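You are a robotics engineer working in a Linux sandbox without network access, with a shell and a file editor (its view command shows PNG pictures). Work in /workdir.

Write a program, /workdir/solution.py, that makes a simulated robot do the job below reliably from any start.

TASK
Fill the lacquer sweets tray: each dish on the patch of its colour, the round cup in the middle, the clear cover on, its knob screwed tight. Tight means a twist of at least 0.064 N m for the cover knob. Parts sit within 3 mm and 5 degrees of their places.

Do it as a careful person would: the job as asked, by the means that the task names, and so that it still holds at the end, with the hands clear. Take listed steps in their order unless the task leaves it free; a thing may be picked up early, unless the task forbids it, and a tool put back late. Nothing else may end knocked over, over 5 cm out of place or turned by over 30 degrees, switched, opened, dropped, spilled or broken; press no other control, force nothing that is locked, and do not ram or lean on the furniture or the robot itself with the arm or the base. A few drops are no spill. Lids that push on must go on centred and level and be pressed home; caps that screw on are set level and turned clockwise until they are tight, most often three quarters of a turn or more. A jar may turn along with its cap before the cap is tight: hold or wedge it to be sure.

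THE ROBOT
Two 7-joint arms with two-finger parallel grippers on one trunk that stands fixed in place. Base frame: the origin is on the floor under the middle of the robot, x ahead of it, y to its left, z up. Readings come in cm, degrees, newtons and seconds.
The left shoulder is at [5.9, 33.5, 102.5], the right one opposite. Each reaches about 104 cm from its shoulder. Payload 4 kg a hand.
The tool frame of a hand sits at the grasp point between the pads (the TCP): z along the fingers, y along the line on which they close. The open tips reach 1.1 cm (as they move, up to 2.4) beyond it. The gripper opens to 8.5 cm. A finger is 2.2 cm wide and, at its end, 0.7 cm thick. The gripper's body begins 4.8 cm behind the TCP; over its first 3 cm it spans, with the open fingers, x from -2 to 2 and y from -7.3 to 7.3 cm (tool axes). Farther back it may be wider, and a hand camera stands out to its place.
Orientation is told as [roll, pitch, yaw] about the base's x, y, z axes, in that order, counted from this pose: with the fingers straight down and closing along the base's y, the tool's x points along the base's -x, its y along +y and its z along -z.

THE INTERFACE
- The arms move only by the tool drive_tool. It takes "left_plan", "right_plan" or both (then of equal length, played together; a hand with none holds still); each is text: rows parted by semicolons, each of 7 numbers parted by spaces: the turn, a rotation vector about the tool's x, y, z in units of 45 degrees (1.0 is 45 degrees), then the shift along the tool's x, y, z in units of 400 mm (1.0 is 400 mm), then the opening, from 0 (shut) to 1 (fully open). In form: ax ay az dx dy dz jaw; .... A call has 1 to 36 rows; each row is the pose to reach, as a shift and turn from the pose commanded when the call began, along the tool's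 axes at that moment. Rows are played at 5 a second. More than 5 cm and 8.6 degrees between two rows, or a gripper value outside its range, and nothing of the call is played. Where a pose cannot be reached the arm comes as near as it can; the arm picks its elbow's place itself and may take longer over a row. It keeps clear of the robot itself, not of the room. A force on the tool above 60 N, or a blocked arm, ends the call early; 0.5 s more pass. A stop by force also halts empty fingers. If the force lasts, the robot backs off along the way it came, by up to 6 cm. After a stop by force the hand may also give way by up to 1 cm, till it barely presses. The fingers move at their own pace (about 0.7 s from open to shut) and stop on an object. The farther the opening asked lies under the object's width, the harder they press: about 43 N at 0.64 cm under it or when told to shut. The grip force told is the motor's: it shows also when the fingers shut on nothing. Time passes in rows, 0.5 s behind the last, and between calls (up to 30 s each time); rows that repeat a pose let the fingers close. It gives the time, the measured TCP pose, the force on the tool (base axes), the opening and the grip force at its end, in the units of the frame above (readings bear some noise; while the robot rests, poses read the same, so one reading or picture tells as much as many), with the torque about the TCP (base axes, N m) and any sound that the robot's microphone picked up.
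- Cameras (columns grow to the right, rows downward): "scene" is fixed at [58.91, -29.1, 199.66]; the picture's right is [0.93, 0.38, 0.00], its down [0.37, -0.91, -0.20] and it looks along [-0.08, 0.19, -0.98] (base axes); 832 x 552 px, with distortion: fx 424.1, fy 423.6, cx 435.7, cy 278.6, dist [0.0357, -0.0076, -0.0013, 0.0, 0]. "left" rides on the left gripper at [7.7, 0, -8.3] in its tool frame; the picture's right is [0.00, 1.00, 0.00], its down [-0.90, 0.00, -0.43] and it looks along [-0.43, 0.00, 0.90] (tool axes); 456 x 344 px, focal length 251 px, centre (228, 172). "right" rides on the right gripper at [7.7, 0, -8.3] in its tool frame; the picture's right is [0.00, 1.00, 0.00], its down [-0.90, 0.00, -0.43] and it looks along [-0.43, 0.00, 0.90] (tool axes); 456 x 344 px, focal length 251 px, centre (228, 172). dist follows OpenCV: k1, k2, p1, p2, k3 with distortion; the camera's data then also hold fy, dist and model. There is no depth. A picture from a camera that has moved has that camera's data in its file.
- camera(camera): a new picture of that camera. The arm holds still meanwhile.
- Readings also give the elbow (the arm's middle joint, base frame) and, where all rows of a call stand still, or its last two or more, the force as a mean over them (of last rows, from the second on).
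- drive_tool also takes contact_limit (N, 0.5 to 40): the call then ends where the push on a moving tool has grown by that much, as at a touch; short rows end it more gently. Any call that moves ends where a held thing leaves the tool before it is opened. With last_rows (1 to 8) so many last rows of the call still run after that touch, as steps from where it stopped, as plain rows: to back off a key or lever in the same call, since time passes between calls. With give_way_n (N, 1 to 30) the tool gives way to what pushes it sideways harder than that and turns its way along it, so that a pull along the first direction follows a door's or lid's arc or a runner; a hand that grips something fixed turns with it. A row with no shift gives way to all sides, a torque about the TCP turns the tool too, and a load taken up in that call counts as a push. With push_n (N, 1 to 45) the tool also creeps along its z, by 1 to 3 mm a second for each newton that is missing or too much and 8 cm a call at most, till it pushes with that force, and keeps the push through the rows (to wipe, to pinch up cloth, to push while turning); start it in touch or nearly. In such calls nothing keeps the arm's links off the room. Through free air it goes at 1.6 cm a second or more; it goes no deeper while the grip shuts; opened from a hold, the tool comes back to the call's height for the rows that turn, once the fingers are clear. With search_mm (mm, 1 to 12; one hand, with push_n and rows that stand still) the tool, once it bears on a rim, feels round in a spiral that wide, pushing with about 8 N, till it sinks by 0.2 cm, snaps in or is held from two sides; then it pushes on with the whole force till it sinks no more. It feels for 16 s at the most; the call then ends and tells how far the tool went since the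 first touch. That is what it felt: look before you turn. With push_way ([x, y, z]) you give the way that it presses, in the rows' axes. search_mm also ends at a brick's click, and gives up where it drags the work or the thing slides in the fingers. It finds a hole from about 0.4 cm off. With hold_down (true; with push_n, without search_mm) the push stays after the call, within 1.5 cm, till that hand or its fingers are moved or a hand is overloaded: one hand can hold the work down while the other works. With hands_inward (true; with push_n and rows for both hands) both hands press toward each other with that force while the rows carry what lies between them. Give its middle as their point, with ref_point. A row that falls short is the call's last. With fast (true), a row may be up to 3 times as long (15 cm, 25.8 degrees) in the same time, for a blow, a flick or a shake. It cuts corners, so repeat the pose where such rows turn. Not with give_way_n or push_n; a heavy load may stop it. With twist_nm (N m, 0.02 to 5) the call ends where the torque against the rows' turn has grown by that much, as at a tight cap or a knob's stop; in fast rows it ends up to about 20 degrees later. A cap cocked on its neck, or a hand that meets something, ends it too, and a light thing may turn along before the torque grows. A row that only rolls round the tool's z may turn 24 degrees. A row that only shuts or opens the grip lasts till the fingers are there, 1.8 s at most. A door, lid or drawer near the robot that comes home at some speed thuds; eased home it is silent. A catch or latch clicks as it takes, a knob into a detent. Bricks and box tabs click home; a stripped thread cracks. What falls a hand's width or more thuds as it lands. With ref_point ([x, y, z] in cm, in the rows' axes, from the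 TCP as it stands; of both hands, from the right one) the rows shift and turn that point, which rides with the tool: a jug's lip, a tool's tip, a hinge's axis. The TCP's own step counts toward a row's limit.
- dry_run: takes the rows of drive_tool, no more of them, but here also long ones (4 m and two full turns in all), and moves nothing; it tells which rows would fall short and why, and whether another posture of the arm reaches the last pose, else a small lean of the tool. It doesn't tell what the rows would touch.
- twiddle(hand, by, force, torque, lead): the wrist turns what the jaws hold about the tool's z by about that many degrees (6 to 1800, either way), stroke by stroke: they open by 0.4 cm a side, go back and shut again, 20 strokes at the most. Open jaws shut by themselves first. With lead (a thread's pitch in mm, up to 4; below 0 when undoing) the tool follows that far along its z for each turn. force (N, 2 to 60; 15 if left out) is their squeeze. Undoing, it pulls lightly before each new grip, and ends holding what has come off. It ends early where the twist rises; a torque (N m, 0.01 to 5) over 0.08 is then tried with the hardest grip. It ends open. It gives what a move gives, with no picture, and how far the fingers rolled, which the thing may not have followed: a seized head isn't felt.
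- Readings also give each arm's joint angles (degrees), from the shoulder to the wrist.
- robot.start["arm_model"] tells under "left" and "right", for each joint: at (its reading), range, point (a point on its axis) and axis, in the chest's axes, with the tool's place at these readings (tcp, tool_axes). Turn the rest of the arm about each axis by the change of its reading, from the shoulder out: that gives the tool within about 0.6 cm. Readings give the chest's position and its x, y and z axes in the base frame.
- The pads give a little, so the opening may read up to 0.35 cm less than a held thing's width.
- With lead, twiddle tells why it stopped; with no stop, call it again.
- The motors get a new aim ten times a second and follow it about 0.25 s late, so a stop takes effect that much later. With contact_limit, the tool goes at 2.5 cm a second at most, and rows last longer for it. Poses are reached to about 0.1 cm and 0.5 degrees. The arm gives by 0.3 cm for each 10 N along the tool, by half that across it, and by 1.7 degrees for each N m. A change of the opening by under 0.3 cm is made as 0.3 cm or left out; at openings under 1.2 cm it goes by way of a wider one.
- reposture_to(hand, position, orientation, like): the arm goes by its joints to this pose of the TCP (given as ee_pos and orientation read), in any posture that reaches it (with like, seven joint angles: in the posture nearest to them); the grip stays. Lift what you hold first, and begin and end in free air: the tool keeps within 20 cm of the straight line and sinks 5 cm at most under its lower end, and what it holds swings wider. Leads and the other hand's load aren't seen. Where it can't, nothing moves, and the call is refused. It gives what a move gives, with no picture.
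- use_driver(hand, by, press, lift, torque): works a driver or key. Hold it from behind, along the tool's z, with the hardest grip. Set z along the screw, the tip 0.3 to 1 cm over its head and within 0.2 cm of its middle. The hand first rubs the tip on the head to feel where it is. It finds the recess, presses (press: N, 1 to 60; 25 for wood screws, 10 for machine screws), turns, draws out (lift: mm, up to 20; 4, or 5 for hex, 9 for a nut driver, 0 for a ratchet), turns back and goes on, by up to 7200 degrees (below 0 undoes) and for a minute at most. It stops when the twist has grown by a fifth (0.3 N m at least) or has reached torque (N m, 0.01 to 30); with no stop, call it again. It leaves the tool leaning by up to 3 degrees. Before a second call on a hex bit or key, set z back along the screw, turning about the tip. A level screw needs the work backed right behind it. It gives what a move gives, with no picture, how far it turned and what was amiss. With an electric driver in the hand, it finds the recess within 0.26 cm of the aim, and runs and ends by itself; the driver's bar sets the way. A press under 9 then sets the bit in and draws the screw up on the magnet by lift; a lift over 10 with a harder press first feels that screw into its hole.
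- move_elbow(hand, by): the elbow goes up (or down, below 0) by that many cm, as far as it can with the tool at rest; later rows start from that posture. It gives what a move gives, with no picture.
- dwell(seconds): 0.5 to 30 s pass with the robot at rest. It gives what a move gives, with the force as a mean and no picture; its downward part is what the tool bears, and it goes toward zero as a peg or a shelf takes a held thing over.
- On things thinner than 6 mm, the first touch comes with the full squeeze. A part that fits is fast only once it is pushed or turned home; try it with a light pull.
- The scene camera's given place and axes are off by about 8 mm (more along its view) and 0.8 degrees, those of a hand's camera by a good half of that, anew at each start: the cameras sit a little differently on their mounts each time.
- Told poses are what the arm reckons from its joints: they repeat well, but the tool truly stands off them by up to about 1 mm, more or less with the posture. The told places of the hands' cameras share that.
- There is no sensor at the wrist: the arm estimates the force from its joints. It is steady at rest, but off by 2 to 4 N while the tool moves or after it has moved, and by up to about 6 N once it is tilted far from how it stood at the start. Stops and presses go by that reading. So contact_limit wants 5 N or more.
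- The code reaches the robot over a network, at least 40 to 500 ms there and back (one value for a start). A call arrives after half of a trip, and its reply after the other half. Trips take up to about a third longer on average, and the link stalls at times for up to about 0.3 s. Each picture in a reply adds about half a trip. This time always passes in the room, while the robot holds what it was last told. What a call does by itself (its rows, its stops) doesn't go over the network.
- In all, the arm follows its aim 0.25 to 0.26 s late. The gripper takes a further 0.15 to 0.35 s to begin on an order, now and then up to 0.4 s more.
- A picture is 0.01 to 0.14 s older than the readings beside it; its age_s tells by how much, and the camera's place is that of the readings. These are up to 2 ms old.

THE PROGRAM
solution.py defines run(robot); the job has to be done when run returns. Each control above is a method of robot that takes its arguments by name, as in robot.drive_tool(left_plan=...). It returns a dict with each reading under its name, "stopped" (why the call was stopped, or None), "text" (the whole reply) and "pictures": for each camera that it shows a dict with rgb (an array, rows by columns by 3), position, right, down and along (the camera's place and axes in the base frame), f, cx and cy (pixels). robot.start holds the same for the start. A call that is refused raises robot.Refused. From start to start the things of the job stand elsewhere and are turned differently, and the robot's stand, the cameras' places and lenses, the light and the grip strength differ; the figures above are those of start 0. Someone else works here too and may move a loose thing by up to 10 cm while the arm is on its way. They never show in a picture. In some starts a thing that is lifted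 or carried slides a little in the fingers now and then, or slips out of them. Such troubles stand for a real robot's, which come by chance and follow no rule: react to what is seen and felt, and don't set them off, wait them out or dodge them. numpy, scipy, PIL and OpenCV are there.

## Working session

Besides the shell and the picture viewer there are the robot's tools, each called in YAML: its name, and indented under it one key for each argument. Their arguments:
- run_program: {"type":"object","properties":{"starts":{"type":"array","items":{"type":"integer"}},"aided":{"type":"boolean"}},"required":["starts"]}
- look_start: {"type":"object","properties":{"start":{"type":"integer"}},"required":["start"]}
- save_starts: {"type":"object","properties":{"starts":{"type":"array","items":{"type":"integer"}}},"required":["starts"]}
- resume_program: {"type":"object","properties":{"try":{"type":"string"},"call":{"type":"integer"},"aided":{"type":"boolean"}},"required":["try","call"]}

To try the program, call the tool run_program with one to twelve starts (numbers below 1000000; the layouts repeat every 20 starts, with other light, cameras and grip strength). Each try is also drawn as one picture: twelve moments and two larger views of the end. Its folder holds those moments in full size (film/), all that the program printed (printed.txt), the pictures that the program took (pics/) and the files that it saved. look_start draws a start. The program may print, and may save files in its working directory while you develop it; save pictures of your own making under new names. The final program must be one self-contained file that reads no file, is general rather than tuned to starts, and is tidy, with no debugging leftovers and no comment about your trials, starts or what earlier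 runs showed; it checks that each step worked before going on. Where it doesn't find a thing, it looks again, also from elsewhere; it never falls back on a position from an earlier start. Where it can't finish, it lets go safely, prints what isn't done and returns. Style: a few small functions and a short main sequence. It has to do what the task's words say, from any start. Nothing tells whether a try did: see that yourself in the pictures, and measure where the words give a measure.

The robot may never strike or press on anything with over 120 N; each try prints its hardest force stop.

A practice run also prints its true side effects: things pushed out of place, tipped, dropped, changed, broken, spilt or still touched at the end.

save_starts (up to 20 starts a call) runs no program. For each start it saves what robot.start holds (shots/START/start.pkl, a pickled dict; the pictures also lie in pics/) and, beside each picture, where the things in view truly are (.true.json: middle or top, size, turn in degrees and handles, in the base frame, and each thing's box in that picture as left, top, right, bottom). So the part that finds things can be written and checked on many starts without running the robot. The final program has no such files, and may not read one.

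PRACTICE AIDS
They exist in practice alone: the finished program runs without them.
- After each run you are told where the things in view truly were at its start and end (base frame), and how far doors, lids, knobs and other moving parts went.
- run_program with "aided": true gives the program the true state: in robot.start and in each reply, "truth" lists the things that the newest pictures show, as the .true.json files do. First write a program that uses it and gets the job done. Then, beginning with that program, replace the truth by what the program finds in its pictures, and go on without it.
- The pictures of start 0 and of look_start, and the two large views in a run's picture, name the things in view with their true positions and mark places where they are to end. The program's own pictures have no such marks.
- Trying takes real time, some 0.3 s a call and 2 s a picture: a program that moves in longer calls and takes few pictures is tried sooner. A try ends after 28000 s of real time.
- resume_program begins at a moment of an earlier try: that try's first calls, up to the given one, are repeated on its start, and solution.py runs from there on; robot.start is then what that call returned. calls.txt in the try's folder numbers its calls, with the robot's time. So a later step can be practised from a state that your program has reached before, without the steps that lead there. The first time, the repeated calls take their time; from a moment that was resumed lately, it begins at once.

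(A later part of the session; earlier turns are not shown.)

```bash
cd /workdir; cat src/c_hand.py src/d_table.py
```

```text
# ---------------------------------------------------------------- the hands

SLACK = 1.0         # how much wider than a thing the fingers open


def between(start, goal, turn=None, step=2.5):
    """Poses a row apart from start to goal, turning about the vertical by turn, or else the short way."""
    turn = wrap(yaw_of(goal) - yaw_of(start)) if turn is None else turn
    lean, shift = turn_of(goal @ upright(0, 0, 0, -turn) @ inv(start)), goal[:3, 3] - start[:3, 3]
    count = 1 + int(max(norm(shift) / step, (abs(turn) + norm(lean)) / 7.5))
    axes = frame(turn=turn_of(start))
    return [frame(start[:3, 3] + share * shift, share * lean) @ axes @ upright(0, 0, 0, share * turn)
            for share in np.arange(1, count + 1) / count]


def hand_points(width):
    """Points on the underside of a hand: fingers, body, camera and wrist."""
    fingers = [(x, side * (width / 2 + y), z - tip_length(width))
               for x in (-1, 1) for side in (-1, 1) for y, z in ((.4, 0), (1., 1.2), (1.4, 3))]
    body = [(x, y, 4.8) for x in (-2, 2) for y in np.linspace(-7.3, 7.3, 7)]
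    camera = [(x, y, 6.5) for x in (-10, -7.5, -5, 4) for y in np.linspace(-4.5, 4.5, 5)]
    wrist = [(4.5, y, z) for y in (-3, 3) for z in (10, 14, 18)]
    return np.array(fingers + body + camera + wrist)


class Hand:
    """One arm. Its pose has z up, y along the jaws and the camera toward -x; aim is the pose last commanded."""

    def __init__(self, robot, side):
        self.robot, self.side, self.sign = robot, side, 1 if side == 'left' else -1
        self.shoulder = frame(np.add(robot.start['chest position'], robot.start['arm_model'][side]['point'][1]))
        self.read(robot.start)
        picture, eye = robot.start['pictures'][side], np.eye(4)
        eye[:3] = np.transpose([picture[key] for key in ('right', 'down', 'along', 'position')])
        self.camera = inv(self.pose) @ frame(eye[:3, 3], turn_of(eye))
        self.aim, self.opening, self.load, self.hold = self.pose, 8.5, None, None

    def read(self, reply):
        axes = Rotation.from_euler('xyz', reply[self.side + '_orientation'], degrees=True)
        self.pose = frame(reply[self.side + '_ee_pos'], axes.as_rotvec(degrees=True))
        self.width, self.squeeze, self.stopped = reply[self.side + '_width'], reply[self.side + '_grasp_force'], reply['stopped']
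        self.twist, self.joints = reply[self.side + '_wrist_torque'][2], reply[self.side + '_joint angles']
        roughly = 170 - self.joints[6]
        self.wound = roughly + wrap(self.winding(self.pose) - roughly)

    def bearing(self, pose):
        x, y = pose[:2, 3] - self.shoulder[:2, 3]
        return np.degrees(np.arctan2(y, x))

    def winding(self, pose):
        """How far the wrist is wound at a pose; its joint allows 0 to 360 degrees."""
        return self.sign * (yaw_of(pose) - self.bearing(pose)) % 360

    def station(self, x, y, z, wound):
        """The nearest level pose in reach, with the wrist wound so far."""
        way = np.array([x, y]) - self.shoulder[:2, 3]
        spot = upright(*(self.shoulder[:2, 3] + unit(way) * min(norm(way), np.interp(z, (92, 104, 112), (70.4, 64, 57)))), z)
        return spot @ upright(0, 0, 0, self.bearing(spot) + self.sign * wound)

    def placing(self, goal):
        """The pose that brings the load to a goal. A load held far from level is left so."""
        return goal @ inv(self.hold if tilt_of(self.hold) < 8 else upright(*self.hold[:3, 3], yaw_of(self.hold)))

    def reposture(self, goal):
        """Go to a level pose by the joints, into the posture that leaves each of them most room."""
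        with contextlib.suppress(self.robot.Refused):
            self.read(self.robot.reposture_to(hand=self.side, position=goal[:3, 3].tolist(), orientation=[0, 0, float(yaw_of(goal))],
                                              like=[0, 10, 20, 90, 0, 80, 165]))
            self.aim = self.pose

    def play(self, rows, **guards):
        """Play rows of (turn, shift) in the hand's axes, and notice if the load is gone."""
        plan = ';'.join(' '.join(f'{value:.5f}' for value in (*(DOWN[:3, :3] @ turn / 45), *(DOWN[:3, :3] @ shift / 40), self.opening / 8.5))
                        for turn, shift in rows)
        try:
            self.read(self.robot.drive_tool(**{self.side + '_plan': plan}, **guards))
        except self.robot.Refused as refusal:
            raise Trouble(f'a move was refused: {refusal}')
        self.aim = self.aim @ frame(*rows[-1][::-1])
        error = inv(self.aim) @ self.pose
        trust = 1 if self.stopped or norm(error[:3, 3]) > .25 or norm(turn_of(error)) > 1.5 else .25
        self.aim = self.aim @ frame(trust * error[:3, 3], trust * turn_of(error))
        if self.load:
            self.load.pose = self.pose @ self.hold
            if self.squeeze < 6:
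                lost, self.load = self.load, None
                raise Trouble(f'the {lost.name} slipped out of the fingers')

    def follow(self, path, **guards):
        for first in range(0, len(path), 20):
            steps = [inv(self.aim) @ pose for pose in path[first:first + 20]]
            self.play([(turn_of(step), step[:3, 3]) for step in steps], **guards)
            if self.stopped:
                break

    def move(self, goal, step=2., **guards):
        self.follow(between(self.aim, goal, step=step), **guards)

    def rise(self, height):
        self.move(self.aim @ upright(0, 0, height))

    def roll(self, angle, pace=24., wait=0, **guards):
        """Turn clockwise about the fingers' axis; gives how far it went."""
        before, shares = self.wound, np.linspace(0, 1, int(abs(angle) / pace) + 2)[1:]
        self.play([((0, 0, -angle * share), (0, 0, 0)) for share in np.r_[np.zeros(wait), shares]], **guards)
        return self.sign * (before - self.wound)

    def set_jaws(self, opening):
        self.opening = opening
        self.play([((0, 0, 0), (0, 0, 0))])

    def grip(self, thing):
        opening = self.opening
        self.set_jaws(thing.width - .9)
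        if self.squeeze < 10 or not -.45 < self.width - thing.width < .45 + tilt_of(thing.pose) / 25:
            self.set_jaws(opening)
            raise Trouble(f'the fingers missed the {thing.name}')
        self.load, self.hold = thing, inv(self.pose) @ thing.pose

    def release(self):
        thing, self.load = self.load, None
        self.set_jaws(min(max(self.width, thing.width) + SLACK, 8.5))


# ---------------------------------------------------------------- the table

class Table:
    """The hands, the things of the job, and the space that anything else on the table may fill."""

    def __init__(self, robot):
        self.robot, self.hands = robot, [Hand(robot, 'left'), Hand(robot, 'right')]
        self.dishes = [make_dish(colour) for colour in PATCHES]
        self.tray, self.cup, self.cover, self.knob = make_tray(self.dishes), make_cup(), make_cover(), make_knob()
        self.things = [self.tray, *self.dishes, self.cup, self.cover, self.knob]
        self.cells = np.moveaxis(np.mgrid[10:100, -80:80, TABLE:TABLE + 22], 0, -1)
        self.solid, self.mapped = np.ones(self.cells.shape[:3], bool), False

    def others(self, *left_out):
        return [thing for thing in self.things if thing.pose is not None and thing not in left_out]

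    def carve(self, view):
        """Whatever lies between the camera and bare table is empty."""
        bare = (view.value > .62) & (view.chroma < .13) & (view.cover_heights(self.others()) == 0)
        spots = view.project(self.cells).reshape(len(self.cells), -1, 2)
        self.solid &= sample(cv2.erode(bare.astype(np.float32), np.ones((3, 3))), spots).reshape(self.solid.shape) < .9

    def top(self):
        """Which cells lie on the table top."""
        labels = ndimage.label(~self.solid[..., 0])[0]
        bare = np.argwhere(labels == np.bincount(labels[labels > 0]).argmax())
        inside = cv2.fillConvexPoly(np.zeros(labels.shape, np.uint8), cv2.convexHull(bare[:, ::-1].astype(np.int32)), 1)
        return inside > 0

    def obstacles(self, *left_out):
        """A search tree over everything that stands on the table."""
        clouds = [apply(thing.pose, thing.body) for thing in self.others(*left_out)]
        if self.mapped:
            standing = np.logical_and.accumulate(self.solid, axis=2) & ndimage.binary_erosion(self.top(), iterations=2)[..., None]
            clouds.append(self.cells[ndimage.binary_dilation(standing, np.ones((3, 3, 1)))])
        return cKDTree(np.vstack(clouds + [np.zeros((1, 3))]))

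    def clear_under(self, thing):
        """A thing of the job explains the cells that it stands on."""
        cloud = cKDTree(apply(thing.pose, np.vstack([thing.body * share for share in np.linspace(0, 1, 8)]))[:, :2])
        self.solid[cloud.query(self.cells[:, :, 0, :2])[0] < 1.5] = False

    def look(self, hand):
        picture = self.robot.camera(camera=hand.side)['pictures'][hand.side]
        view = View(picture, hand)
        if self.mapped:
            self.carve(view)
        return view

    def level_at(self, thing, pose):
        """The height of what bears a thing at a pose: the cover under a dropped knob, the tray's floor, or the table."""
        if thing is self.knob and self.cover.pose is not None and apart(pose, self.cover.pose) < self.cover.radius:
            return TABLE + np.interp(apart(pose, self.cover.pose), (1.1, 1.4, 4, 7, 9.4), (STUD - .15, BOSS, 5, 4.7, 3.8))
        in_tray = thing is not self.tray and self.tray.pose is not None and apart(pose, self.tray.pose) < 8
        return TABLE + FLOOR * in_tray

    def on_top(self, pose):
        return not self.mapped or norm(self.cells[self.top()][:, 0, :2] - pose[:2, 3], axis=1).min() < 2

    def hiding(self, view, thing):
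        """What may hide this thing in a view. The tray hides nothing that stands in it."""
        return view.cover_heights(self.others(thing, self.tray))

    def refit(self, view, thing, start, heights):
        """The best pose near start: standing on the level there or, if that fits far better, lying anyhow."""
        standing = upright(*start[:2, 3], self.level_at(thing, start), yaw_of(start))
        pose, score = fit(view, thing, standing, heights, reach=.8)
        if thing is self.tray and not self.mapped:      # an uncalibrated camera misjudges its distance
            return pose, fit(view, thing, pose, heights, LOOSE)[1]
        if score < .8 and thing not in (self.tray, self.knob) and thing.pose is not None and apart(start, thing.pose) < 15:
            loose, loose_score = fit(view, thing, start, heights, LOOSE, .8)
            if loose_score > max(score + .2, SURE) and loose[2, 3] > standing[2, 3] - .15:
                return loose, loose_score
        return pose, score

    def search(self, view, thing):
        """The best pose and its score: near the last pose, else on the table, else on top of something."""
        self.tray.edges, heights = tray_edges(self.dishes), self.hiding(view, thing)
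        best = (None, 0.) if thing.pose is None else self.refit(view, thing, thing.pose, heights)
        for level in (0,) if thing.pose is None else (0, BOSS if thing is self.knob else 2.5):
            if best[1] < thing.sure:
                starts = filter(self.on_top, guesses(view, thing, TABLE + level))
                best = max([best] + [self.refit(view, thing, start, heights) for start in starts], key=itemgetter(1))
        return best

    def spot(self, view, thing, enough=SURE):
        """Take a thing's pose from a view, if it shows there; gives its score, or 0."""
        before, ways = thing.way, [STANDING] + thing.falls * thing.touched
        pose, score, way = max(((*self.search(view, thing.lay(way)), way) for way in ways), key=itemgetter(1))
        if score < enough:
            thing.lay(before)
            return 0.
        self.put(thing.lay(way), pose)
        return score

    def rest_of(self, view, thing):
        """How clearly a view shows a thing by its seat, and its pose in the tray, or None if it is off the seat."""
        seat = self.tray.pose @ thing.seat
        pose, score = self.refit(view, thing, seat, self.hiding(view, thing))
        off = inv(seat) @ pose
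        if thing.lean or norm(off[:3, 3]) > .28 or tilt_of(off) > 2.5 or abs(yaw_of(off)) > 4:
            return score - .1, None
        return score, thing.seat @ off

    def put(self, thing, pose):
        thing.pose = pose
        if thing is self.tray:
            for part in self.things:
                if part.rest is not None:
                    part.pose = pose @ part.rest
```

```bash
cd /workdir; cat src/e_travel.py src/f_job.py
```

```text
# ---------------------------------------------------------------- getting about

def routes(hand, goal, height):
    """Level ways to a goal, no lower than height, that differ in where the wrist is turned."""
    wound = hand.wound + wrap(hand.winding(goal) - hand.wound)
    wound = wound if -3 < wound < 363 else hand.winding(goal)
    start, end = (np.r_[pose[:2, 3], max(pose[2, 3], height)] for pose in (hand.pose, goal))
    for via in (end, start, (start + end) / 2, (start + end) / 2 - (8, 0, 0), (start + end) / 2 - (16, 0, 0)):
        stops = [(*start, hand.wound), (*via, hand.wound), (*via, wound), (*end, wound)]
        poses = [hand.station(*stop) for stop in stops]
        turns = np.diff([hand.bearing(pose) + hand.sign * stop[3] for pose, stop in zip(poses, stops)])
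        yield poses[:1] + [pose for leg in zip(poses, poses[1:], turns) for pose in between(*leg)]


def travel(table, hand, goal):
    """Go to a pose by the lowest way that keeps clear of everything. If the hand meets something on its way down,
    it goes back up; gives whether it arrived."""
    other = table.hands[hand.side == 'left']
    if apart(hand.pose, goal) > 3 and apart(goal, parking(hand)) > 3:
        park(table, other)
    points = hand_points(max(hand.width, hand.opening))
    if hand.load:
        points = np.vstack([points, apply(hand.hold, hand.load.body[hand.load.body[:, 2] < .1])])
    obstacles = table.obstacles(hand.load)
    room = lambda path: obstacles.query([apply(pose, points) for pose in path], distance_upper_bound=1.3)[0].min()
    heights = TABLE - points[:, 2].min() + np.r_[4:8:.5, 8:19:2]
    paths = (path for height in heights for path in routes(hand, goal, height))
    path = next((path for path in paths if room(path) > 1.2), None) or next(routes(hand, goal, heights[-1]))
    if path[0][2, 3] > hand.pose[2, 3] + .2:
        hand.move(path[0])
    hand.follow(between(hand.aim, path[0]) + path[1:])
    if hand.stopped or apart(hand.pose, path[-1]) > 1.5:
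        raise Trouble(f'the {hand.side} hand did not get through')
    if norm(hand.pose[:3, 3] - goal[:3, 3]) > .3:
        hand.move(goal, contact_limit=10)
    if touched := hand.stopped:
        hand.move(path[-1])
    return not touched


def parking(hand):
    return hand.station(40, 44 * hand.sign, 108, 15)


def park(table, hand):
    if norm(hand.pose[:3, 3] - parking(hand)[:3, 3]) > 3:
        travel(table, hand, parking(hand))


def nearest_hand(table, *poses):
    return min(table.hands, key=lambda hand: max(apart(hand.shoulder, pose) for pose in poses))


def reaches(hand, pose):
    return apart(hand.shoulder, pose) < 70.4


def sweep(table, stops=((45, 22, 20), (52, 25, 100), (58, 25, 180), (52, 45, 150), (40, 44, 15), (32, 8, 20))):
    """Views of the table from many sides."""
    for hand in table.hands:
        for x, y, wound in stops:
            travel(table, hand, hand.station(x, y * hand.sign, 106, wound))
            yield table.look(hand)


def overhead(table, thing):
    """Views from above the place where a thing was last: by the handier arm, then by the other if it reaches."""
    if thing.pose is None:
        return
    hands = sorted(table.hands, key=lambda hand: (not reaches(hand, thing.pose), not hand.load, apart(hand.pose, thing.pose)))
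    for hand in hands[:1 + reaches(hands[1], thing.pose)]:
        for height, turn in ((99, 0), (104, 0), (100, 120), (100, 120)):
            travel(table, hand, hand.station(*thing.pose[:2, 3], height, 5 + (np.clip(hand.wound - 5, 0, 349) + turn) % 350))
            yield table.look(hand)


def find(table, thing):
    """Look for a thing where it was last, then all over the table, till it is seen for sure or no view is left."""
    best = 0.
    for view in itertools.chain(overhead(table, thing), sweep(table)):
        best = table.spot(view, thing, max(best, SURE - .1)) or best
        if best >= thing.sure:
            break
    if not best:
        raise Trouble(f'the {thing.name} was not found')


def review(table, *things):
    """Look whether these things sit on their seats in the tray. The clearest view of each decides."""
    verdicts = dict.fromkeys(things, (SURE - .05, None))
    for view in overhead(table, table.tray):
        if table.spot(view, table.tray, SURE - .1):
            verdicts = {thing: max(verdicts[thing], table.rest_of(view, thing), key=itemgetter(0)) for thing in things}
        if all(score >= thing.sure and rest is not None for thing, (score, rest) in verdicts.items()):
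            break
    for thing in things:
        thing.rest = verdicts[thing][1]
    table.put(table.tray, table.tray.pose)
    return all(thing.rest is not None for thing in things)


def calibrate(table, hand):
    """Find how the hand's camera truly sits, from views of the tray all round; gives the views."""
    tray, views, sights = table.tray, [], []
    for shift, wound in (((-3, 5, 19), 10), ((0, -5, 12), 10), ((-4, 0, 12), 100), ((0, 5, 12), 190), ((0, -5, 19), 190)):
        travel(table, hand, hand.station(*tray.pose[:3, 3] + shift, wound))
        views.append(view := table.look(hand))
        if table.spot(view, tray):
            heights = table.hiding(view, tray)
            pose = fit(view, tray, tray.pose, heights, LOOSE)[0]
            points = tray.edges.at[shows(moved(tray.edges, pose), view, heights)[1]]
            sights.append((view, points, view.project(apply(pose, points))))

    def misses(guess):
        for view in views:
            view.eye = view.tool @ hand.camera @ frame(guess[:3], guess[3:6])
        pose = tray.pose @ upright(*guess[6:8], 0, guess[8])
        return np.concatenate([(view.project(apply(pose, points)) - spots).ravel() for view, points, spots in sights] + [guess[:6]])

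    result = least_squares(misses, np.zeros(9))
    if len(sights) < 4 or np.std(misses(result.x)) > .6:
        raise Trouble(f'the {hand.side} camera could not be calibrated')
    hand.camera = hand.camera @ frame(result.x[:3], result.x[3:6])
    table.put(tray, tray.pose @ upright(*result.x[6:8], 0, result.x[8]))
    return views


def survey(table, tray):
    """Calibrate both cameras on the tray, find the things of the job, and map what else stands on the table."""
    first, views, round_tray = [table.look(hand) for hand in table.hands], [], []
    for hand in table.hands:
        if hand.joints[1] < 0:      # with its shoulder swung round backward, an arm cannot reach across
            hand.reposture(parking(hand))
    if not any(table.spot(view, tray) for view in first):
        find(table, tray)
    for hand, view in zip(table.hands, first):
        round_tray += calibrate(table, hand)
        view.eye = view.tool @ hand.camera
        travel(table, hand, hand.station(54, 24 * hand.sign, 104, 130))
        views += [view, table.look(hand)]
        park(table, hand)
        views.append(table.look(hand))
    for thing in table.things[1:]:
        pose, score = max((table.search(view, thing) for view in views), key=itemgetter(1))
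        thing.pose = pose if score > .4 else None
    for view in views + round_tray:
        table.carve(view)
    for thing in table.others():
        table.clear_under(thing)
    table.mapped = True
    for thing in table.things:
        if thing.pose is None:
            find(table, thing)
            table.clear_under(thing)


# ---------------------------------------------------------------- picking and placing

def grip_pose(thing, turn):
    """The level pose of a hand that grips a thing. It reaches deeper round one that lies tilted."""
    x, y, z = apply(thing.pose, (0, 0, thing.grip))
    return upright(x, y, z + tip_length(thing.width) - tilt_of(thing.pose) / 40, yaw_of(thing.pose) + turn)


def best_turn(table, hand, thing, goal):
    """The turn of the hand against a thing that leaves it most room and keeps the wrist off its limits."""
    obstacles, points = table.obstacles(thing), hand_points(hand.opening)

    def cost(turn):
        grip = grip_pose(thing, turn)
        windings = [hand.winding(pose) for pose in ([grip] if thing.is_round else [grip, goal @ upright(0, 0, 0, turn)])]
        crowding = np.exp(-1.5 * obstacles.query(apply(grip, points))[0]).sum()
        return crowding + .3 * sum(abs(wound - 180) > 170 for wound in windings) + abs(windings[0] - hand.wound) / 5000

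    return min(range(0, 360, 15) if thing.is_round else (90, 270), key=cost)


def reach_for(table, hand, thing, goal=None):
    """Bring the open fingers round a thing, after a last look from just above it."""
    for _ in range(6):
        expected, tilt = thing.pose, tilt_of(thing.pose)
        if not reaches(hand, expected) or tilt > 55:
            break
        hand.opening, over = min(thing.width + SLACK + tilt / 25, 8.5), thing.height - thing.grip + 1.5 + tilt / 15
        turn = best_turn(table, hand, thing, goal)
        if not travel(table, hand, raised(grip_pose(thing, turn), over)):
            break
        if not table.spot(table.look(hand), thing, SURE - .1 * bool(thing.lean)):
            find(table, thing)
        elif norm(apply(expected, thing.body) - apply(thing.pose, thing.body), axis=1).max() < .8:
            grip, thing.touched = grip_pose(thing, turn), True
            hand.move(raised(grip, over))
            hand.move(grip, step=.3, contact_limit=7)
            if hand.pose[2, 3] - grip[2, 3] < .3 + tilt / 40:
                return
            hand.rise(over)
    raise Trouble(f'the fingers did not get round the {thing.name}')


def pick(table, hand, thing, goal=None):
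    try:
        reach_for(table, hand, thing, goal)
    except Trouble:
        if thing in table.dishes and not thing.lean:
            pull_clear(table, thing)
        raise
    hand.grip(thing)
    thing.rest = None
    hand.rise(1.5)


def look_in_hand(table, hand):
    """Take a view and measure in it how the load sits in the fingers. A tilt must earn its place."""
    view, thing = table.look(hand), hand.load
    fits = [fit(view, thing, thing.pose, view.cover_heights([]), freedom, reach) for freedom in (HELD, LOOSE) for reach in (.15, .5, 1.2)]
    pose, score = max(fits, key=lambda result: result[1] - .04 * tilt_of(inv(thing.pose) @ result[0]))
    if score > SURE - .05:
        thing.pose, hand.hold = pose, inv(hand.pose) @ pose
    return view


def carry_over(table, hand, goal, height, wound=None):
    """Carry the load to a height over its goal. A round load may arrive turned any way."""
    pose = hand.placing(raised(goal, height))
    if hand.load.is_round:
        pose = hand.station(*pose[:3, 3], wound or np.clip(hand.wound, 20, 340))
    if not (reaches(hand, goal) and travel(table, hand, pose)):
        raise Trouble(f'the hand does not get to the place for the {hand.load.name}')


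def lower(hand, goal, height=-.5):
    """Line the load up over its goal and lower it to a height, or till it bears; gives the height that it came to."""
    if hand.load.is_round:
        goal = goal @ upright(0, 0, 0, yaw_of(inv(goal) @ hand.load.pose))
    hand.move(hand.placing(raised(goal, hand.load.pose[2, 3] - goal[2, 3])))
    hand.move(hand.placing(raised(goal, height)), .3 if height > 0 else .12, contact_limit=6)
    return hand.load.pose[2, 3] - goal[2, 3]


def set_on(table, hand, base, seat, heights, wound=None):
    """Lower the load to its seat on a base, with a look at both from each of these heights; gives by how much it missed."""
    carry_over(table, hand, base.pose @ seat, heights[0], wound)
    for looked_before, height in enumerate((*heights[1:], -.5)):
        expected = base.pose
        if not table.spot(look_in_hand(table, hand), base, SURE - .1) and not looked_before:
            find(table, base)
            return np.inf
        if apart(expected, base.pose) > (.4 if looked_before else 1):
            return np.inf
        above = lower(hand, base.pose @ seat, height)
    return abs(above)


def let_go(hand):
    hand.release()
    hand.rise(5)


def free_spots(table, thing, hands, margin=4, near=30, far=67):
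    """Spots of the table that these hands reach, the best first: close to a thing, and with a margin round it."""
    cells = table.cells[:, :, 1]
    room = np.minimum(table.obstacles(thing).query(cells)[0] - thing.radius, margin)
    merit = room - 3 * np.maximum(max(thing.radius + 3, 7) - ndimage.distance_transform_edt(table.top()), 0)
    merit -= .03 * norm(cells - thing.pose[:3, 3], axis=2)
    for hand in hands:
        distance = norm(cells[..., :2] - hand.shoulder[:2, 3], axis=2)
        merit -= 9 * np.abs(distance - np.clip(distance, near, far))
    return table.cells[:, :, 0].reshape(-1, 3)[np.argsort(-merit, axis=None)]


def set_down(table, hand, spot, wound=None):
    carry_over(table, hand, spot, 4, wound)
    look_in_hand(table, hand)
    lower(hand, spot)
    let_go(hand)


def set_aside(table, hand, *others):
    set_down(table, hand, upright(*free_spots(table, hand.load, (hand, *others))[0], yaw_of(hand.load.pose)))


def take_away(table, thing, *others):
    """Move a thing to a free spot, which these other hands reach too."""
    hand = nearest_hand(table, thing.pose)
    pick(table, hand, thing, thing.pose)
    set_aside(table, hand, *others)


def pull_clear(table, dish):
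    """Move a dish to a free spot by its outer corners, for when the hand has no room at its ends."""
    across = upright(CORNERS, 0, 0, -90)
    edges, body = moved(dish.edges, inv(across)), apply(inv(across), dish.body)
    crosswise = Thing(dish.name, edges, dish.key, body, np.ptp(body[:, 0]), dish.grip, is_round=False)
    crosswise.pose, dish.pose, dish.rest = dish.pose @ across, None, None
    try:
        take_away(table, crosswise)
    finally:
        dish.pose = crosswise.pose @ inv(across)


def turn_over(table, hand):
    """Lay a fallen thing at a free spot, take it anew with a leaning hand, and lean the other way by a quarter turn."""
    thing, obstacles, end = hand.load, table.obstacles(hand.load), min(abs(hand.load.lean), 90) - 28

    def leaning(spot, lean, height):
        return spot @ frame((0, 0, thing.grip + .6 + height), (0, lean, 0)) @ upright(0, 0, tip_length(thing.width) - .5)

    def room(spot):
        points = [apply(leaning(spot, lean, 0), hand_points(thing.width + SLACK)) for lean in (-28, end)]
        return min(obstacles.query(np.vstack(points))[0].min(), obstacles.query(spot[:3, 3])[0] - thing.radius - 2, 3)

    places = free_spots(table, thing, [hand], 12, 48, 60)[:400:3]
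    spot = max((hand.station(*place, wound) for place in places for wound in (110, 90, 250, 270)), key=room)
    laid = spot @ upright(0, 0, 0, 90 * np.sign(thing.lean))
    set_down(table, hand, laid, hand.winding(spot))
    travel(table, hand, leaning(spot, 0, thing.height + 2.5))
    hand.move(leaning(spot, -28, thing.height + .5))
    hand.move(leaning(spot, -28, 0), .3, contact_limit=7)
    hand.grip(thing)
    hand.move(leaning(spot, -28, 3.5))
    hand.move(leaning(spot, end, 3.5))
    hand.move(leaning(spot, end, -.2), .12, contact_limit=6)
    hand.release()
    hand.move(leaning(spot, end, 8.5))
    hand.move(leaning(spot, 0, 8.5))
    thing.pose = laid


def fetch(table, thing, goal):
    """Pick a thing up, upright and level, with a hand that reaches its goal; gives that hand."""
    for _ in range(5):
        hand = nearest_hand(table, thing.pose, goal)
        if not (reaches(hand, thing.pose) and reaches(hand, goal)):
            take_away(table, thing, nearest_hand(table, goal))
            continue
        pick(table, hand, thing, goal)
        if tilt_of(hand.hold) > 3:
            set_aside(table, hand)
        elif thing.lean:
            turn_over(table, hand)
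        else:
            return hand
    raise Trouble(f'the {thing.name} could not be taken up upright')


def bring(table, thing):
    """Take a thing to its seat in the tray. A finger needs the cup's place to set a dish down."""
    if apart(thing.pose, table.tray.pose @ thing.seat) < .5 and review(table, thing):
        return
    if thing in table.dishes and table.cup.rest is not None:
        take_away(table, table.cup)
    for _ in range(2):      # a dish that ends over half its tolerance out is set once more
        hand = fetch(table, thing, table.tray.pose @ thing.seat)
        if not any(set_on(table, hand, table.tray, thing.seat, (4, 1.6)) < .25 for _ in range(5)):
            raise Trouble(f'the {thing.name} does not go down on its seat')
        let_go(hand)
        if not review(table, thing):
            raise Trouble(f'the {thing.name} is off its seat')
        if thing not in table.dishes or apart(thing.rest, thing.seat) < .15:
            break


# ---------------------------------------------------------------- the knob

FIRM = .13          # N m: twice the twist that counts as tight


def take_hold(hand, thing):
    """Wind the open hand back round the knob by whole flutes, and grip it."""
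    hand.roll(-30 * round(((180 - hand.wound) * hand.sign + 150) / 30) - 10)
    hand.move(raised(upright(*thing.pose[:3, 3], yaw_of(hand.pose)), thing.grip + tip_length(thing.width)))
    hand.roll(10)       # takes up the wrist's own friction
    hand.grip(thing)


def thread_takes(table, hand):
    """Turn the knob on the stud and raise it a little: if the cover comes with it, lower it again and let go."""
    hand.roll(300, 10, wait=3, push_n=8)
    cover, down = table.cover, hand.pose
    hand.rise(1.7)
    view = table.look(hand)
    pose, score = fit(view, cover, raised(cover.pose, .6), table.hiding(view, cover), LOOSE, .9)
    if score > SURE and pose[2, 3] < cover.pose[2, 3] + .6:
        return False
    hand.move(raised(down, -.3), .15, contact_limit=6)
    let_go(hand)
    if score <= SURE:
        raise Trouble('the cover was not seen under the knob')
    return True


def start_knob(table, knob):
    """Set the knob on the cover's stud, unless it has dropped there, and turn it till its thread has taken."""
    cover, on_stud = table.cover, upright(0, 0, STUD - .18)
    if apart(knob.pose, cover.pose) < cover.radius:
        find(table, cover)
        find(table, knob)
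    sits = apart(knob.pose, cover.pose) < .8
    if sits:
        reach_for(table, hand := nearest_hand(table, knob.pose), knob)
        take_hold(hand, knob)
    else:
        hand = fetch(table, knob, cover.pose)
    for _ in range(5):
        if (sits or set_on(table, hand, cover, on_stud, (3,), 180 + 155 * hand.sign) < .6) and thread_takes(table, hand):
            table.things.remove(knob)
            return add_knob(cover, knob)
        sits = False
    raise Trouble('the knob does not take the thread')


def stroke(hand, cover, angle):
    """Turn the knob clockwise under a push that holds the cover still.
    Gives the twist that the knob bears at the end: what the wrist loses when the fingers open."""
    level = cover.pose[2, 3]
    take_hold(hand, cover)
    hand.roll(angle, 12, wait=3, push_n=10, twist_nm=.25)
    if hand.stopped:
        hand.roll(8, 2, wait=3, push_n=10)
    borne = hand.twist
    hand.release()
    cover.pose[2, 3] = level        # the fingers creep down the knob, but the cover does not sink
    return borne - hand.twist


def screw(table, cover, strokes=3):
    """Turn the knob for so many strokes, or till it has been firm twice running; gives the twist that it bore both times."""
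    hand, twists = nearest_hand(table, cover.pose), [0.]
    reach_for(table, hand, cover)
    while len(twists) <= strokes and min(twists[-2:]) < FIRM:
        twists.append(stroke(hand, cover, 20 if twists[-1] >= FIRM else 300))
    hand.rise(5)
    return min(twists[-2:])


def tighten(table, cover):
    parts = (*table.dishes, table.cup, cover)
    if not review(table, *parts):
        close(table, cover)
    twist = screw(table, cover, 16)
    if twist < FIRM:
        raise Trouble('the knob does not come tight')
    if not review(table, *parts):
        raise Trouble('a part has come off its seat')
    return twist


# ---------------------------------------------------------------- the job

def make_safe(table):
    """Put down whatever is held and lift the hands clear."""
    for hand in table.hands:
        if hand.load:
            set_aside(table, hand)
        elif hand.pose[2, 3] < TABLE + 12:
            hand.rise(5)


def attempt(table, step, thing):
    """Do a step, and after any trouble look for the thing and begin the step anew."""
    for again in range(7):
        try:
            if again:
                make_safe(table)
                find(table, thing)
            return step(table, thing)
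        except Trouble as trouble:
            print('Trouble:', trouble)
    raise Trouble(f'gave up on the {thing.name}')


def fill(table):
    """Bring the dishes and then the cup, till all are seen on their seats together."""
    parts = sorted(table.dishes, key=lambda dish: dish.pose[1, 3]) + [table.cup]
    for _ in range(3):
        for part in parts:
            if part.rest is None:
                attempt(table, bring, part)
        if review(table, *parts):
            return
    raise Trouble('the tray does not stay filled')


def close(table, cover):
    """Put the cover on the filled tray. If it has fallen on the tray, take it off first."""
    if apart(cover.pose, table.tray.pose) < 2 * cover.radius:
        take_away(table, cover)
    fill(table)
    bring(table, cover)


def withdraw(table):
    for _ in range(3):
        with contextlib.suppress(Trouble):
            make_safe(table)
            return [park(table, hand) for hand in table.hands]


def run(robot):
    table = Table(robot)
    try:
        attempt(table, survey, table.tray)
        fill(table)
        attempt(table, start_knob, table.knob)
        attempt(table, screw, table.cover)
        attempt(table, close, table.cover)
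        twist = attempt(table, tighten, table.cover)
        print(f'Done: the tray is filled and covered, and the knob bore a twist of {twist:.2f} N m.')
    except Trouble as trouble:
        missing = [thing.name for thing in (*table.dishes, table.cup, table.cover) if thing.rest is None]
        print(f'Not done, {trouble}. Not in place: {", ".join(missing) or "nothing"}. The knob is not known to be tight.')
    withdraw(table)
```

```bash
cd /workdir; sed -i 's/thing.pose = pose if score > .4 else None/thing.pose = pose if score > SURE else None/' src/e_travel.py; diff -r src src_057; ./build.sh; cat src/z_debug.py | head -90; cat brief.py
```

```text
diff -r src/e_travel.py src_057/e_travel.py
147c147
<         thing.pose = pose if score > SURE else None
---
>         thing.pose = pose if score > .4 else None
1185 clean.py


# ======== development only ========
import pickle, time, builtins
_F = []
def _say(*a):
    if not _F: _F.append(open('debug.txt', 'w'))
    builtins.print(*a, file=_F[0], flush=True)
np.set_printoptions(suppress=True, linewidth=200, precision=2)
def print(*a):
    builtins.print(*a); _say('!!', *a)
_LOG = {'looks': [], 'n': 0}
def _p(p): return 'None' if p is None else f'({p[0,3]:.2f},{p[1,3]:.2f},{p[2,3]:.2f} y{yaw_of(p):.1f} t{tilt_of(p):.1f})'
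_play = Hand.play
def _dplay(self, rows, **g):
    try: _play(self, rows, **g)
    finally:
        _LOG['n'] += 1
        r = _LOG['last']
        extra = [l for l in r['text'].split('\n') if not any(l.startswith(k) for k in ('left joints', 'right joints', 't:', 'left_', 'right_', 'chest', 'left mean', 'right mean', 'stopped'))]
        _say(f"  {_LOG['n']} t{r['t']} {self.side[0]} n{len(rows)} {_p(self.pose)} w{self.wound:.0f} j {np.round(r[self.side+'_joint angles']).astype(int).tolist()} jaw {self.width} {self.squeeze} F{r[self.side+'_ft_force']} Tz {r[self.side+'_wrist_torque'][2]} {g or ''} {(self.stopped or '')[:150]} {extra or ''}")
Hand.play = _dplay
_rep = Hand.reposture
def _drep(self, goal):
    _rep(self, goal); _LOG['n'] += 1
    _say(f"  {_LOG['n']} REPOSTURE {self.side} {_p(self.pose)} w{self.wound:.0f} j {self.joints} {self.stopped}")
Hand.reposture = _drep
_look = Table.look
def _dlook(self, hand):
    v = _look(self, hand); _LOG['n'] += 1
    _LOG['looks'].append(dict(n=_LOG['n'], side=hand.side, pic=_LOG['last']['pictures'][hand.side], width=hand.width, camera=hand.camera, hand=hand.pose, load=hand.load and hand.load.name, hold=hand.hold,
                              poses={t.name: t.pose for t in self.things}, rests={t.name: t.rest for t in self.things}, truth=_LOG['last'].get('truth')))
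    _say(f"  {_LOG['n']} LOOK {hand.side}")
    return v
Table.look = _dlook
_search = Table.search
def _dsearch(self, view, thing):
    r = _search(self, view, thing); _say(f'     search {thing.name}{getattr(thing, "lean", "")} {_p(r[0])} {r[1]:.2f}'); return r
Table.search = _dsearch
_refit = Table.refit
def _drefit(self, view, thing, *a):
    import sys
    r = _refit(self, view, thing, *a)
    if sys._getframe(1).f_code.co_name == 'rest_of': _say(f'     seated? {thing.name} {_p(inv(self.tray.pose @ thing.seat) @ r[0])} {r[1]:.2f}')
    return r
Table.refit = _drefit
def _trace(name):
    f = globals()[name]
    def g(*a, **k):
        _say('>', name, *[getattr(x, 'name', getattr(x, 'side', '')) for x in a if not isinstance(x, np.ndarray)])
        r = f(*a, **k)
        if name == 'calibrate': _say('   mount', a[1].camera[:3, 3], turn_of(a[1].camera), 'tray', _p(a[0].tray.pose), bool(r))
        elif name == 'review': _say('   < review', r, *[x.name[:3] + _p(inv(a[0].tray.pose @ x.seat) @ x.pose) for x in a[1:]])
        elif isinstance(r, (bool, float, np.bool_, np.floating)): _say('   <', name, r)
        return r
    globals()[name] = g
for _n in ('calibrate', 'find', 'pick', 'set_on', 'bring', 'review', 'start_knob', 'screw', 'thread_takes', 'tighten', 'set_aside', 'lower', 'let_go', 'stroke', 'turn_over', 'pull_clear', 'close', 'make_safe'):
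    if _n in globals(): _trace(_n)
if 'look_in_hand' in globals():
    _lih = look_in_hand
    def look_in_hand(table, hand, *a):
        b = hand.hold
        try: return _lih(table, hand, *a)
        finally: _say('     hold', _p(b), '->', _p(hand.hold), turn_of(inv(b) @ hand.hold))
_fit = fit
def fit(view, thing, *a, **k):
    r = _fit(view, thing, *a, **k)
    import sys
    if sys._getframe(1).f_code.co_name not in ('refit', '<listcomp>', 'look_in_hand'): _say(f'     fit {thing.name} {_p(r[0])} {r[1]:.2f}')
    return r
class _Robot:
    def __init__(s, r): s.r, s.start, s.Refused = r, r.start, r.Refused
    def __getattr__(s, k):
        def f(**a):
            _LOG['last'] = getattr(s.r, k)(**a); return _LOG['last']
        return f
_init = Table.__init__
def _dinit(self, robot): _init(self, robot); _LOG['table'] = self
Table.__init__ = _dinit
_run = run
def run(robot):
    t0 = time.process_time()
    try: _run(_Robot(robot))
    finally:
        t = _LOG['table']
        pickle.dump(dict(looks=_LOG['looks'], start=_LOG.get('start', robot.start), solid=t.solid, poses={x.name: x.pose for x in t.things}, cameras=[h.camera for h in t.hands]), open('log.pkl', 'wb'))
        _say('cpu', time.process_time() - t0, 'calls', _LOG['n'], 'looks', len(_LOG['looks']))
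        for x in t.things: _say(x.name, _p(x.pose))
import re,sys,glob
best=None;out=[]
def flush():
    global best
    if best: out.append('      best '+best[1]); best=None
for l in open(glob.glob(f'runs/{sys.argv[1]}*/debug.txt')[0]):
    l=l.rstrip()
    m=re.match(r'\s+search ((?:\w+ dish|cup|knob|cover)\S+) (\(.*\)) ([\d.]+)',l)
    if m:
        if not best or float(m[3])>best[0]: best=(float(m[3]),l.strip()[7:])
        continue
    flush()
    if l.startswith('!!') or re.match(r'> (turn_over|pull_clear|find|pick|set_aside)',l): out.append(l[:90])
    elif 'LOOK' in l: out.append(l[:20])
    elif 'stopped' in l and 'contact_limit\': 7' in l: out.append(l[:50]+' STOP')
s='\n'.join(out); s=re.sub(r'LOOK (\w)\w+\n +best',r'L\1',s); s=re.sub(r'\n +\d+ LOOK \w+(?=\n)','',s)
print(s)
```

run_program:
  starts: [339,359,379]

```text
start 339: the program ran to its end; ended at 663 s after 303 calls; force stops 0; side effects: none; picture: runs/064_start339/film.png
truly, at the start (base frame, cm): lacquer sweets tray middle [52.5, 13.5, 83.0], turned -87.0 degrees; red sweets dish middle [62.6, 30.8, 83.5], turned 9.0 degrees; yellow sweets dish middle [49.3, 40.1, 83.5], turned 62.0 degrees; green sweets dish middle [58.0, -4.3, 83.5], turned -99.0 degrees; pink sweets dish middle [48.7, 30.0, 83.5], turned 6.0 degrees; blue sweets dish middle [59.2, 54.2, 83.5], turned 161.0 degrees; purple sweets dish middle [47.9, -5.7, 83.5], turned 87.0 degrees; round sweets cup middle [58.8, -14.1, 84.2], turned -80.0 degrees; clear tray cover middle [55.3, -31.6, 85.0], turned 11.0 degrees; cover knob middle [44.5, -15.2, 83.5], turned -10.0 degrees; pestle middle [73.0, 25.0, 90.0], turned -90.0 degrees; juice glass middle [75.0, 47.0, 86.0], turned -82.0 degrees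; tea cup middle [73.0, 55.0, 84.1], turned -86.0 degrees; lime middle [73.0, -37.0, 84.0], turned -80.0 degrees; tea cup middle [73.0, 62.0, 84.1], turned -98.0 degrees; stone mortar middle [78.0, 13.0, 86.3], turned -90.0 degrees
truly, at the end (base frame, cm): lacquer sweets tray middle [52.5, 13.4, 83.0], turned -87.0 degrees; red sweets dish middle [62.6, 30.8, 83.5], turned 9.0 degrees; yellow sweets dish middle [49.3, 40.1, 83.5], turned 62.0 degrees; green sweets dish middle [49.4, 18.2, 84.3], turned 32.0 degrees; pink sweets dish middle [42.7, 20.7, 84.6], turned -9.0 degrees; blue sweets dish middle [59.2, 54.2, 83.5], turned 161.0 degrees; purple sweets dish middle [55.6, 8.7, 84.3], turned -147.0 degrees; round sweets cup middle [58.8, -14.1, 84.2], turned -80.0 degrees; clear tray cover middle [55.3, -31.6, 85.0], turned 11.0 degrees; cover knob middle [44.5, -15.2, 83.5], turned -10.0 degrees; lime middle [73.0, -37.0, 84.0], turned -80.0 degrees; juice glass middle [75.0, 47.0, 86.0], turned -82.0 degrees; tea cup middle [73.0, 55.0, 84.1], turned -86.0 degrees; pestle middle [73.0, 25.0, 90.0], turned -90.0 degrees; tea cup middle [73.0, 62.0, 84.1], turned -98.0 degrees
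truly, parts that move: citrus press ram slides from 0 (shut) to 70 (open) mm: 0 at the start, 0 to 0 on the way, 0 at the end
Trouble: the pink dish slipped out of the fingers
Trouble: the fingers did not get round the pink dish
Trouble: the fingers did not get round the pink dish
Trouble: the fingers did not get round the pink dish
Trouble: the fingers did not get round the pink dish
Trouble: the fingers did not get round the pink dish
Trouble: the fingers did not get round the pink dish
Not done, gave up on the pink dish. Not in place: red dish, yellow dish, pink dish, blue dish, cup, cover. The knob is not known to be tight.

start 359: the program ran to its end; ended at 724 s after 338 calls; force stops 0; side effects: none; picture: runs/064_start359/film.png
truly, at the start (base frame, cm): lacquer sweets tray middle [52.5, 13.5, 83.0], turned -87.0 degrees; red sweets dish middle [62.6, 30.8, 83.5], turned 9.0 degrees; yellow sweets dish middle [49.3, 40.1, 83.5], turned 62.0 degrees; green sweets dish middle [58.0, -4.3, 83.5], turned -99.0 degrees; pink sweets dish middle [48.7, 30.0, 83.5], turned 6.0 degrees; blue sweets dish middle [59.2, 54.2, 83.5], turned 161.0 degrees; purple sweets dish middle [47.9, -5.7, 83.5], turned 87.0 degrees; round sweets cup middle [58.8, -14.1, 84.2], turned -80.0 degrees; clear tray cover middle [55.3, -31.6, 85.0], turned 11.0 degrees; cover knob middle [44.5, -15.2, 83.5], turned -10.0 degrees; pestle middle [73.0, 25.0, 90.0], turned -90.0 degrees; stone mortar middle [78.0, 13.0, 86.3], turned -90.0 degrees; juice glass middle [75.0, 47.0, 86.0], turned -82.0 degrees; perilla bunch middle [77.2, -13.5, 83.6], turned -90.0 degrees; sponge middle [75.0, -28.0, 83.6]; mint bunch middle [77.2, -7.0, 83.6], turned -90.0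 degrees
truly, at the end (base frame, cm): lacquer sweets tray middle [52.3, 13.6, 83.0], turned -88.0 degrees; red sweets dish middle [58.0, 13.9, 84.3], turned -88.0 degrees; yellow sweets dish middle [55.1, 18.6, 84.3], turned -28.0 degrees; green sweets dish middle [49.4, 18.3, 84.3], turned 32.0 degrees; pink sweets dish middle [46.7, 13.3, 84.3], turned 92.0 degrees; blue sweets dish middle [49.7, 8.5, 84.3], turned 152.0 degrees; purple sweets dish middle [55.3, 8.7, 84.3], turned -148.0 degrees; round sweets cup middle [52.3, 13.6, 85.0], turned -54.0 degrees; clear tray cover middle [52.5, 13.6, 85.8], turned -1.0 degrees; cover knob middle [52.5, 13.6, 89.6], turned -45.0 degrees; lime middle [73.0, -37.0, 84.0], turned -80.0 degrees; juice glass middle [75.0, 47.0, 86.0], turned -82.0 degrees; tea cup middle [73.0, 55.0, 84.1], turned -86.0 degrees; pestle middle [73.0, 25.0, 90.0], turned -90.0 degrees; tea cup middle [73.0, 62.0, 84.1], turned -98.0 degrees
truly, parts that move: citrus press ram slides from 0 (shut) to 70 (open) mm: 0 at the start, 0 to 0 on the way, 0 at the end
Done: the tray is filled and covered, and the knob bore a twist of 0.28 N m.

start 379: the program ran to its end; ended at 609 s after 292 calls; force stops 0; side effects: none; picture: runs/064_start379/film.png
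truly, at the start (base frame, cm): lacquer sweets tray middle [52.5, 13.5, 83.0], turned -87.0 degrees; red sweets dish middle [62.6, 30.8, 83.5], turned 9.0 degrees; yellow sweets dish middle [49.3, 40.1, 83.5], turned 62.0 degrees; green sweets dish middle [58.0, -4.3, 83.5], turned -99.0 degrees; pink sweets dish middle [48.7, 30.0, 83.5], turned 6.0 degrees; blue sweets dish middle [59.2, 54.2, 83.5], turned 161.0 degrees; purple sweets dish middle [47.9, -5.7, 83.5], turned 87.0 degrees; round sweets cup middle [58.8, -14.1, 84.2], turned -80.0 degrees; clear tray cover middle [55.3, -31.6, 85.0], turned 11.0 degrees; cover knob middle [44.5, -15.2, 83.5], turned -10.0 degrees; pestle middle [73.0, 25.0, 90.0], turned -90.0 degrees; juice glass middle [75.0, 47.0, 86.0], turned -82.0 degrees; stone mortar middle [78.0, 13.0, 86.3], turned -90.0 degrees; tea cup middle [73.0, 55.0, 84.1], turned -86.0 degrees
truly, at the end (base frame, cm): lacquer sweets tray middle [52.5, 13.4, 83.0], turned -88.0 degrees; red sweets dish middle [58.2, 13.7, 84.3], turned -88.0 degrees; yellow sweets dish middle [55.2, 18.5, 84.3], turned -28.0 degrees; green sweets dish middle [49.6, 18.2, 84.3], turned 32.0 degrees; pink sweets dish middle [46.9, 13.1, 84.3], turned 92.0 degrees; blue sweets dish middle [49.9, 8.4, 84.3], turned 153.0 degrees; purple sweets dish middle [55.5, 8.6, 84.3], turned -147.0 degrees; round sweets cup middle [52.6, 13.4, 85.0], turned -55.0 degrees; clear tray cover middle [52.7, 13.5, 85.8], turned 35.0 degrees; cover knob middle [52.7, 13.5, 89.6], turned -10.0 degrees; lime middle [73.0, -37.0, 84.0], turned -80.0 degrees; juice glass middle [75.0, 47.0, 86.0], turned -82.0 degrees; tea cup middle [73.0, 55.0, 84.1], turned -86.0 degrees; pestle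 middle [73.0, 25.0, 90.0], turned -90.0 degrees
Done: the tray is filled and covered, and the knob bore a twist of 0.41 N m.
```

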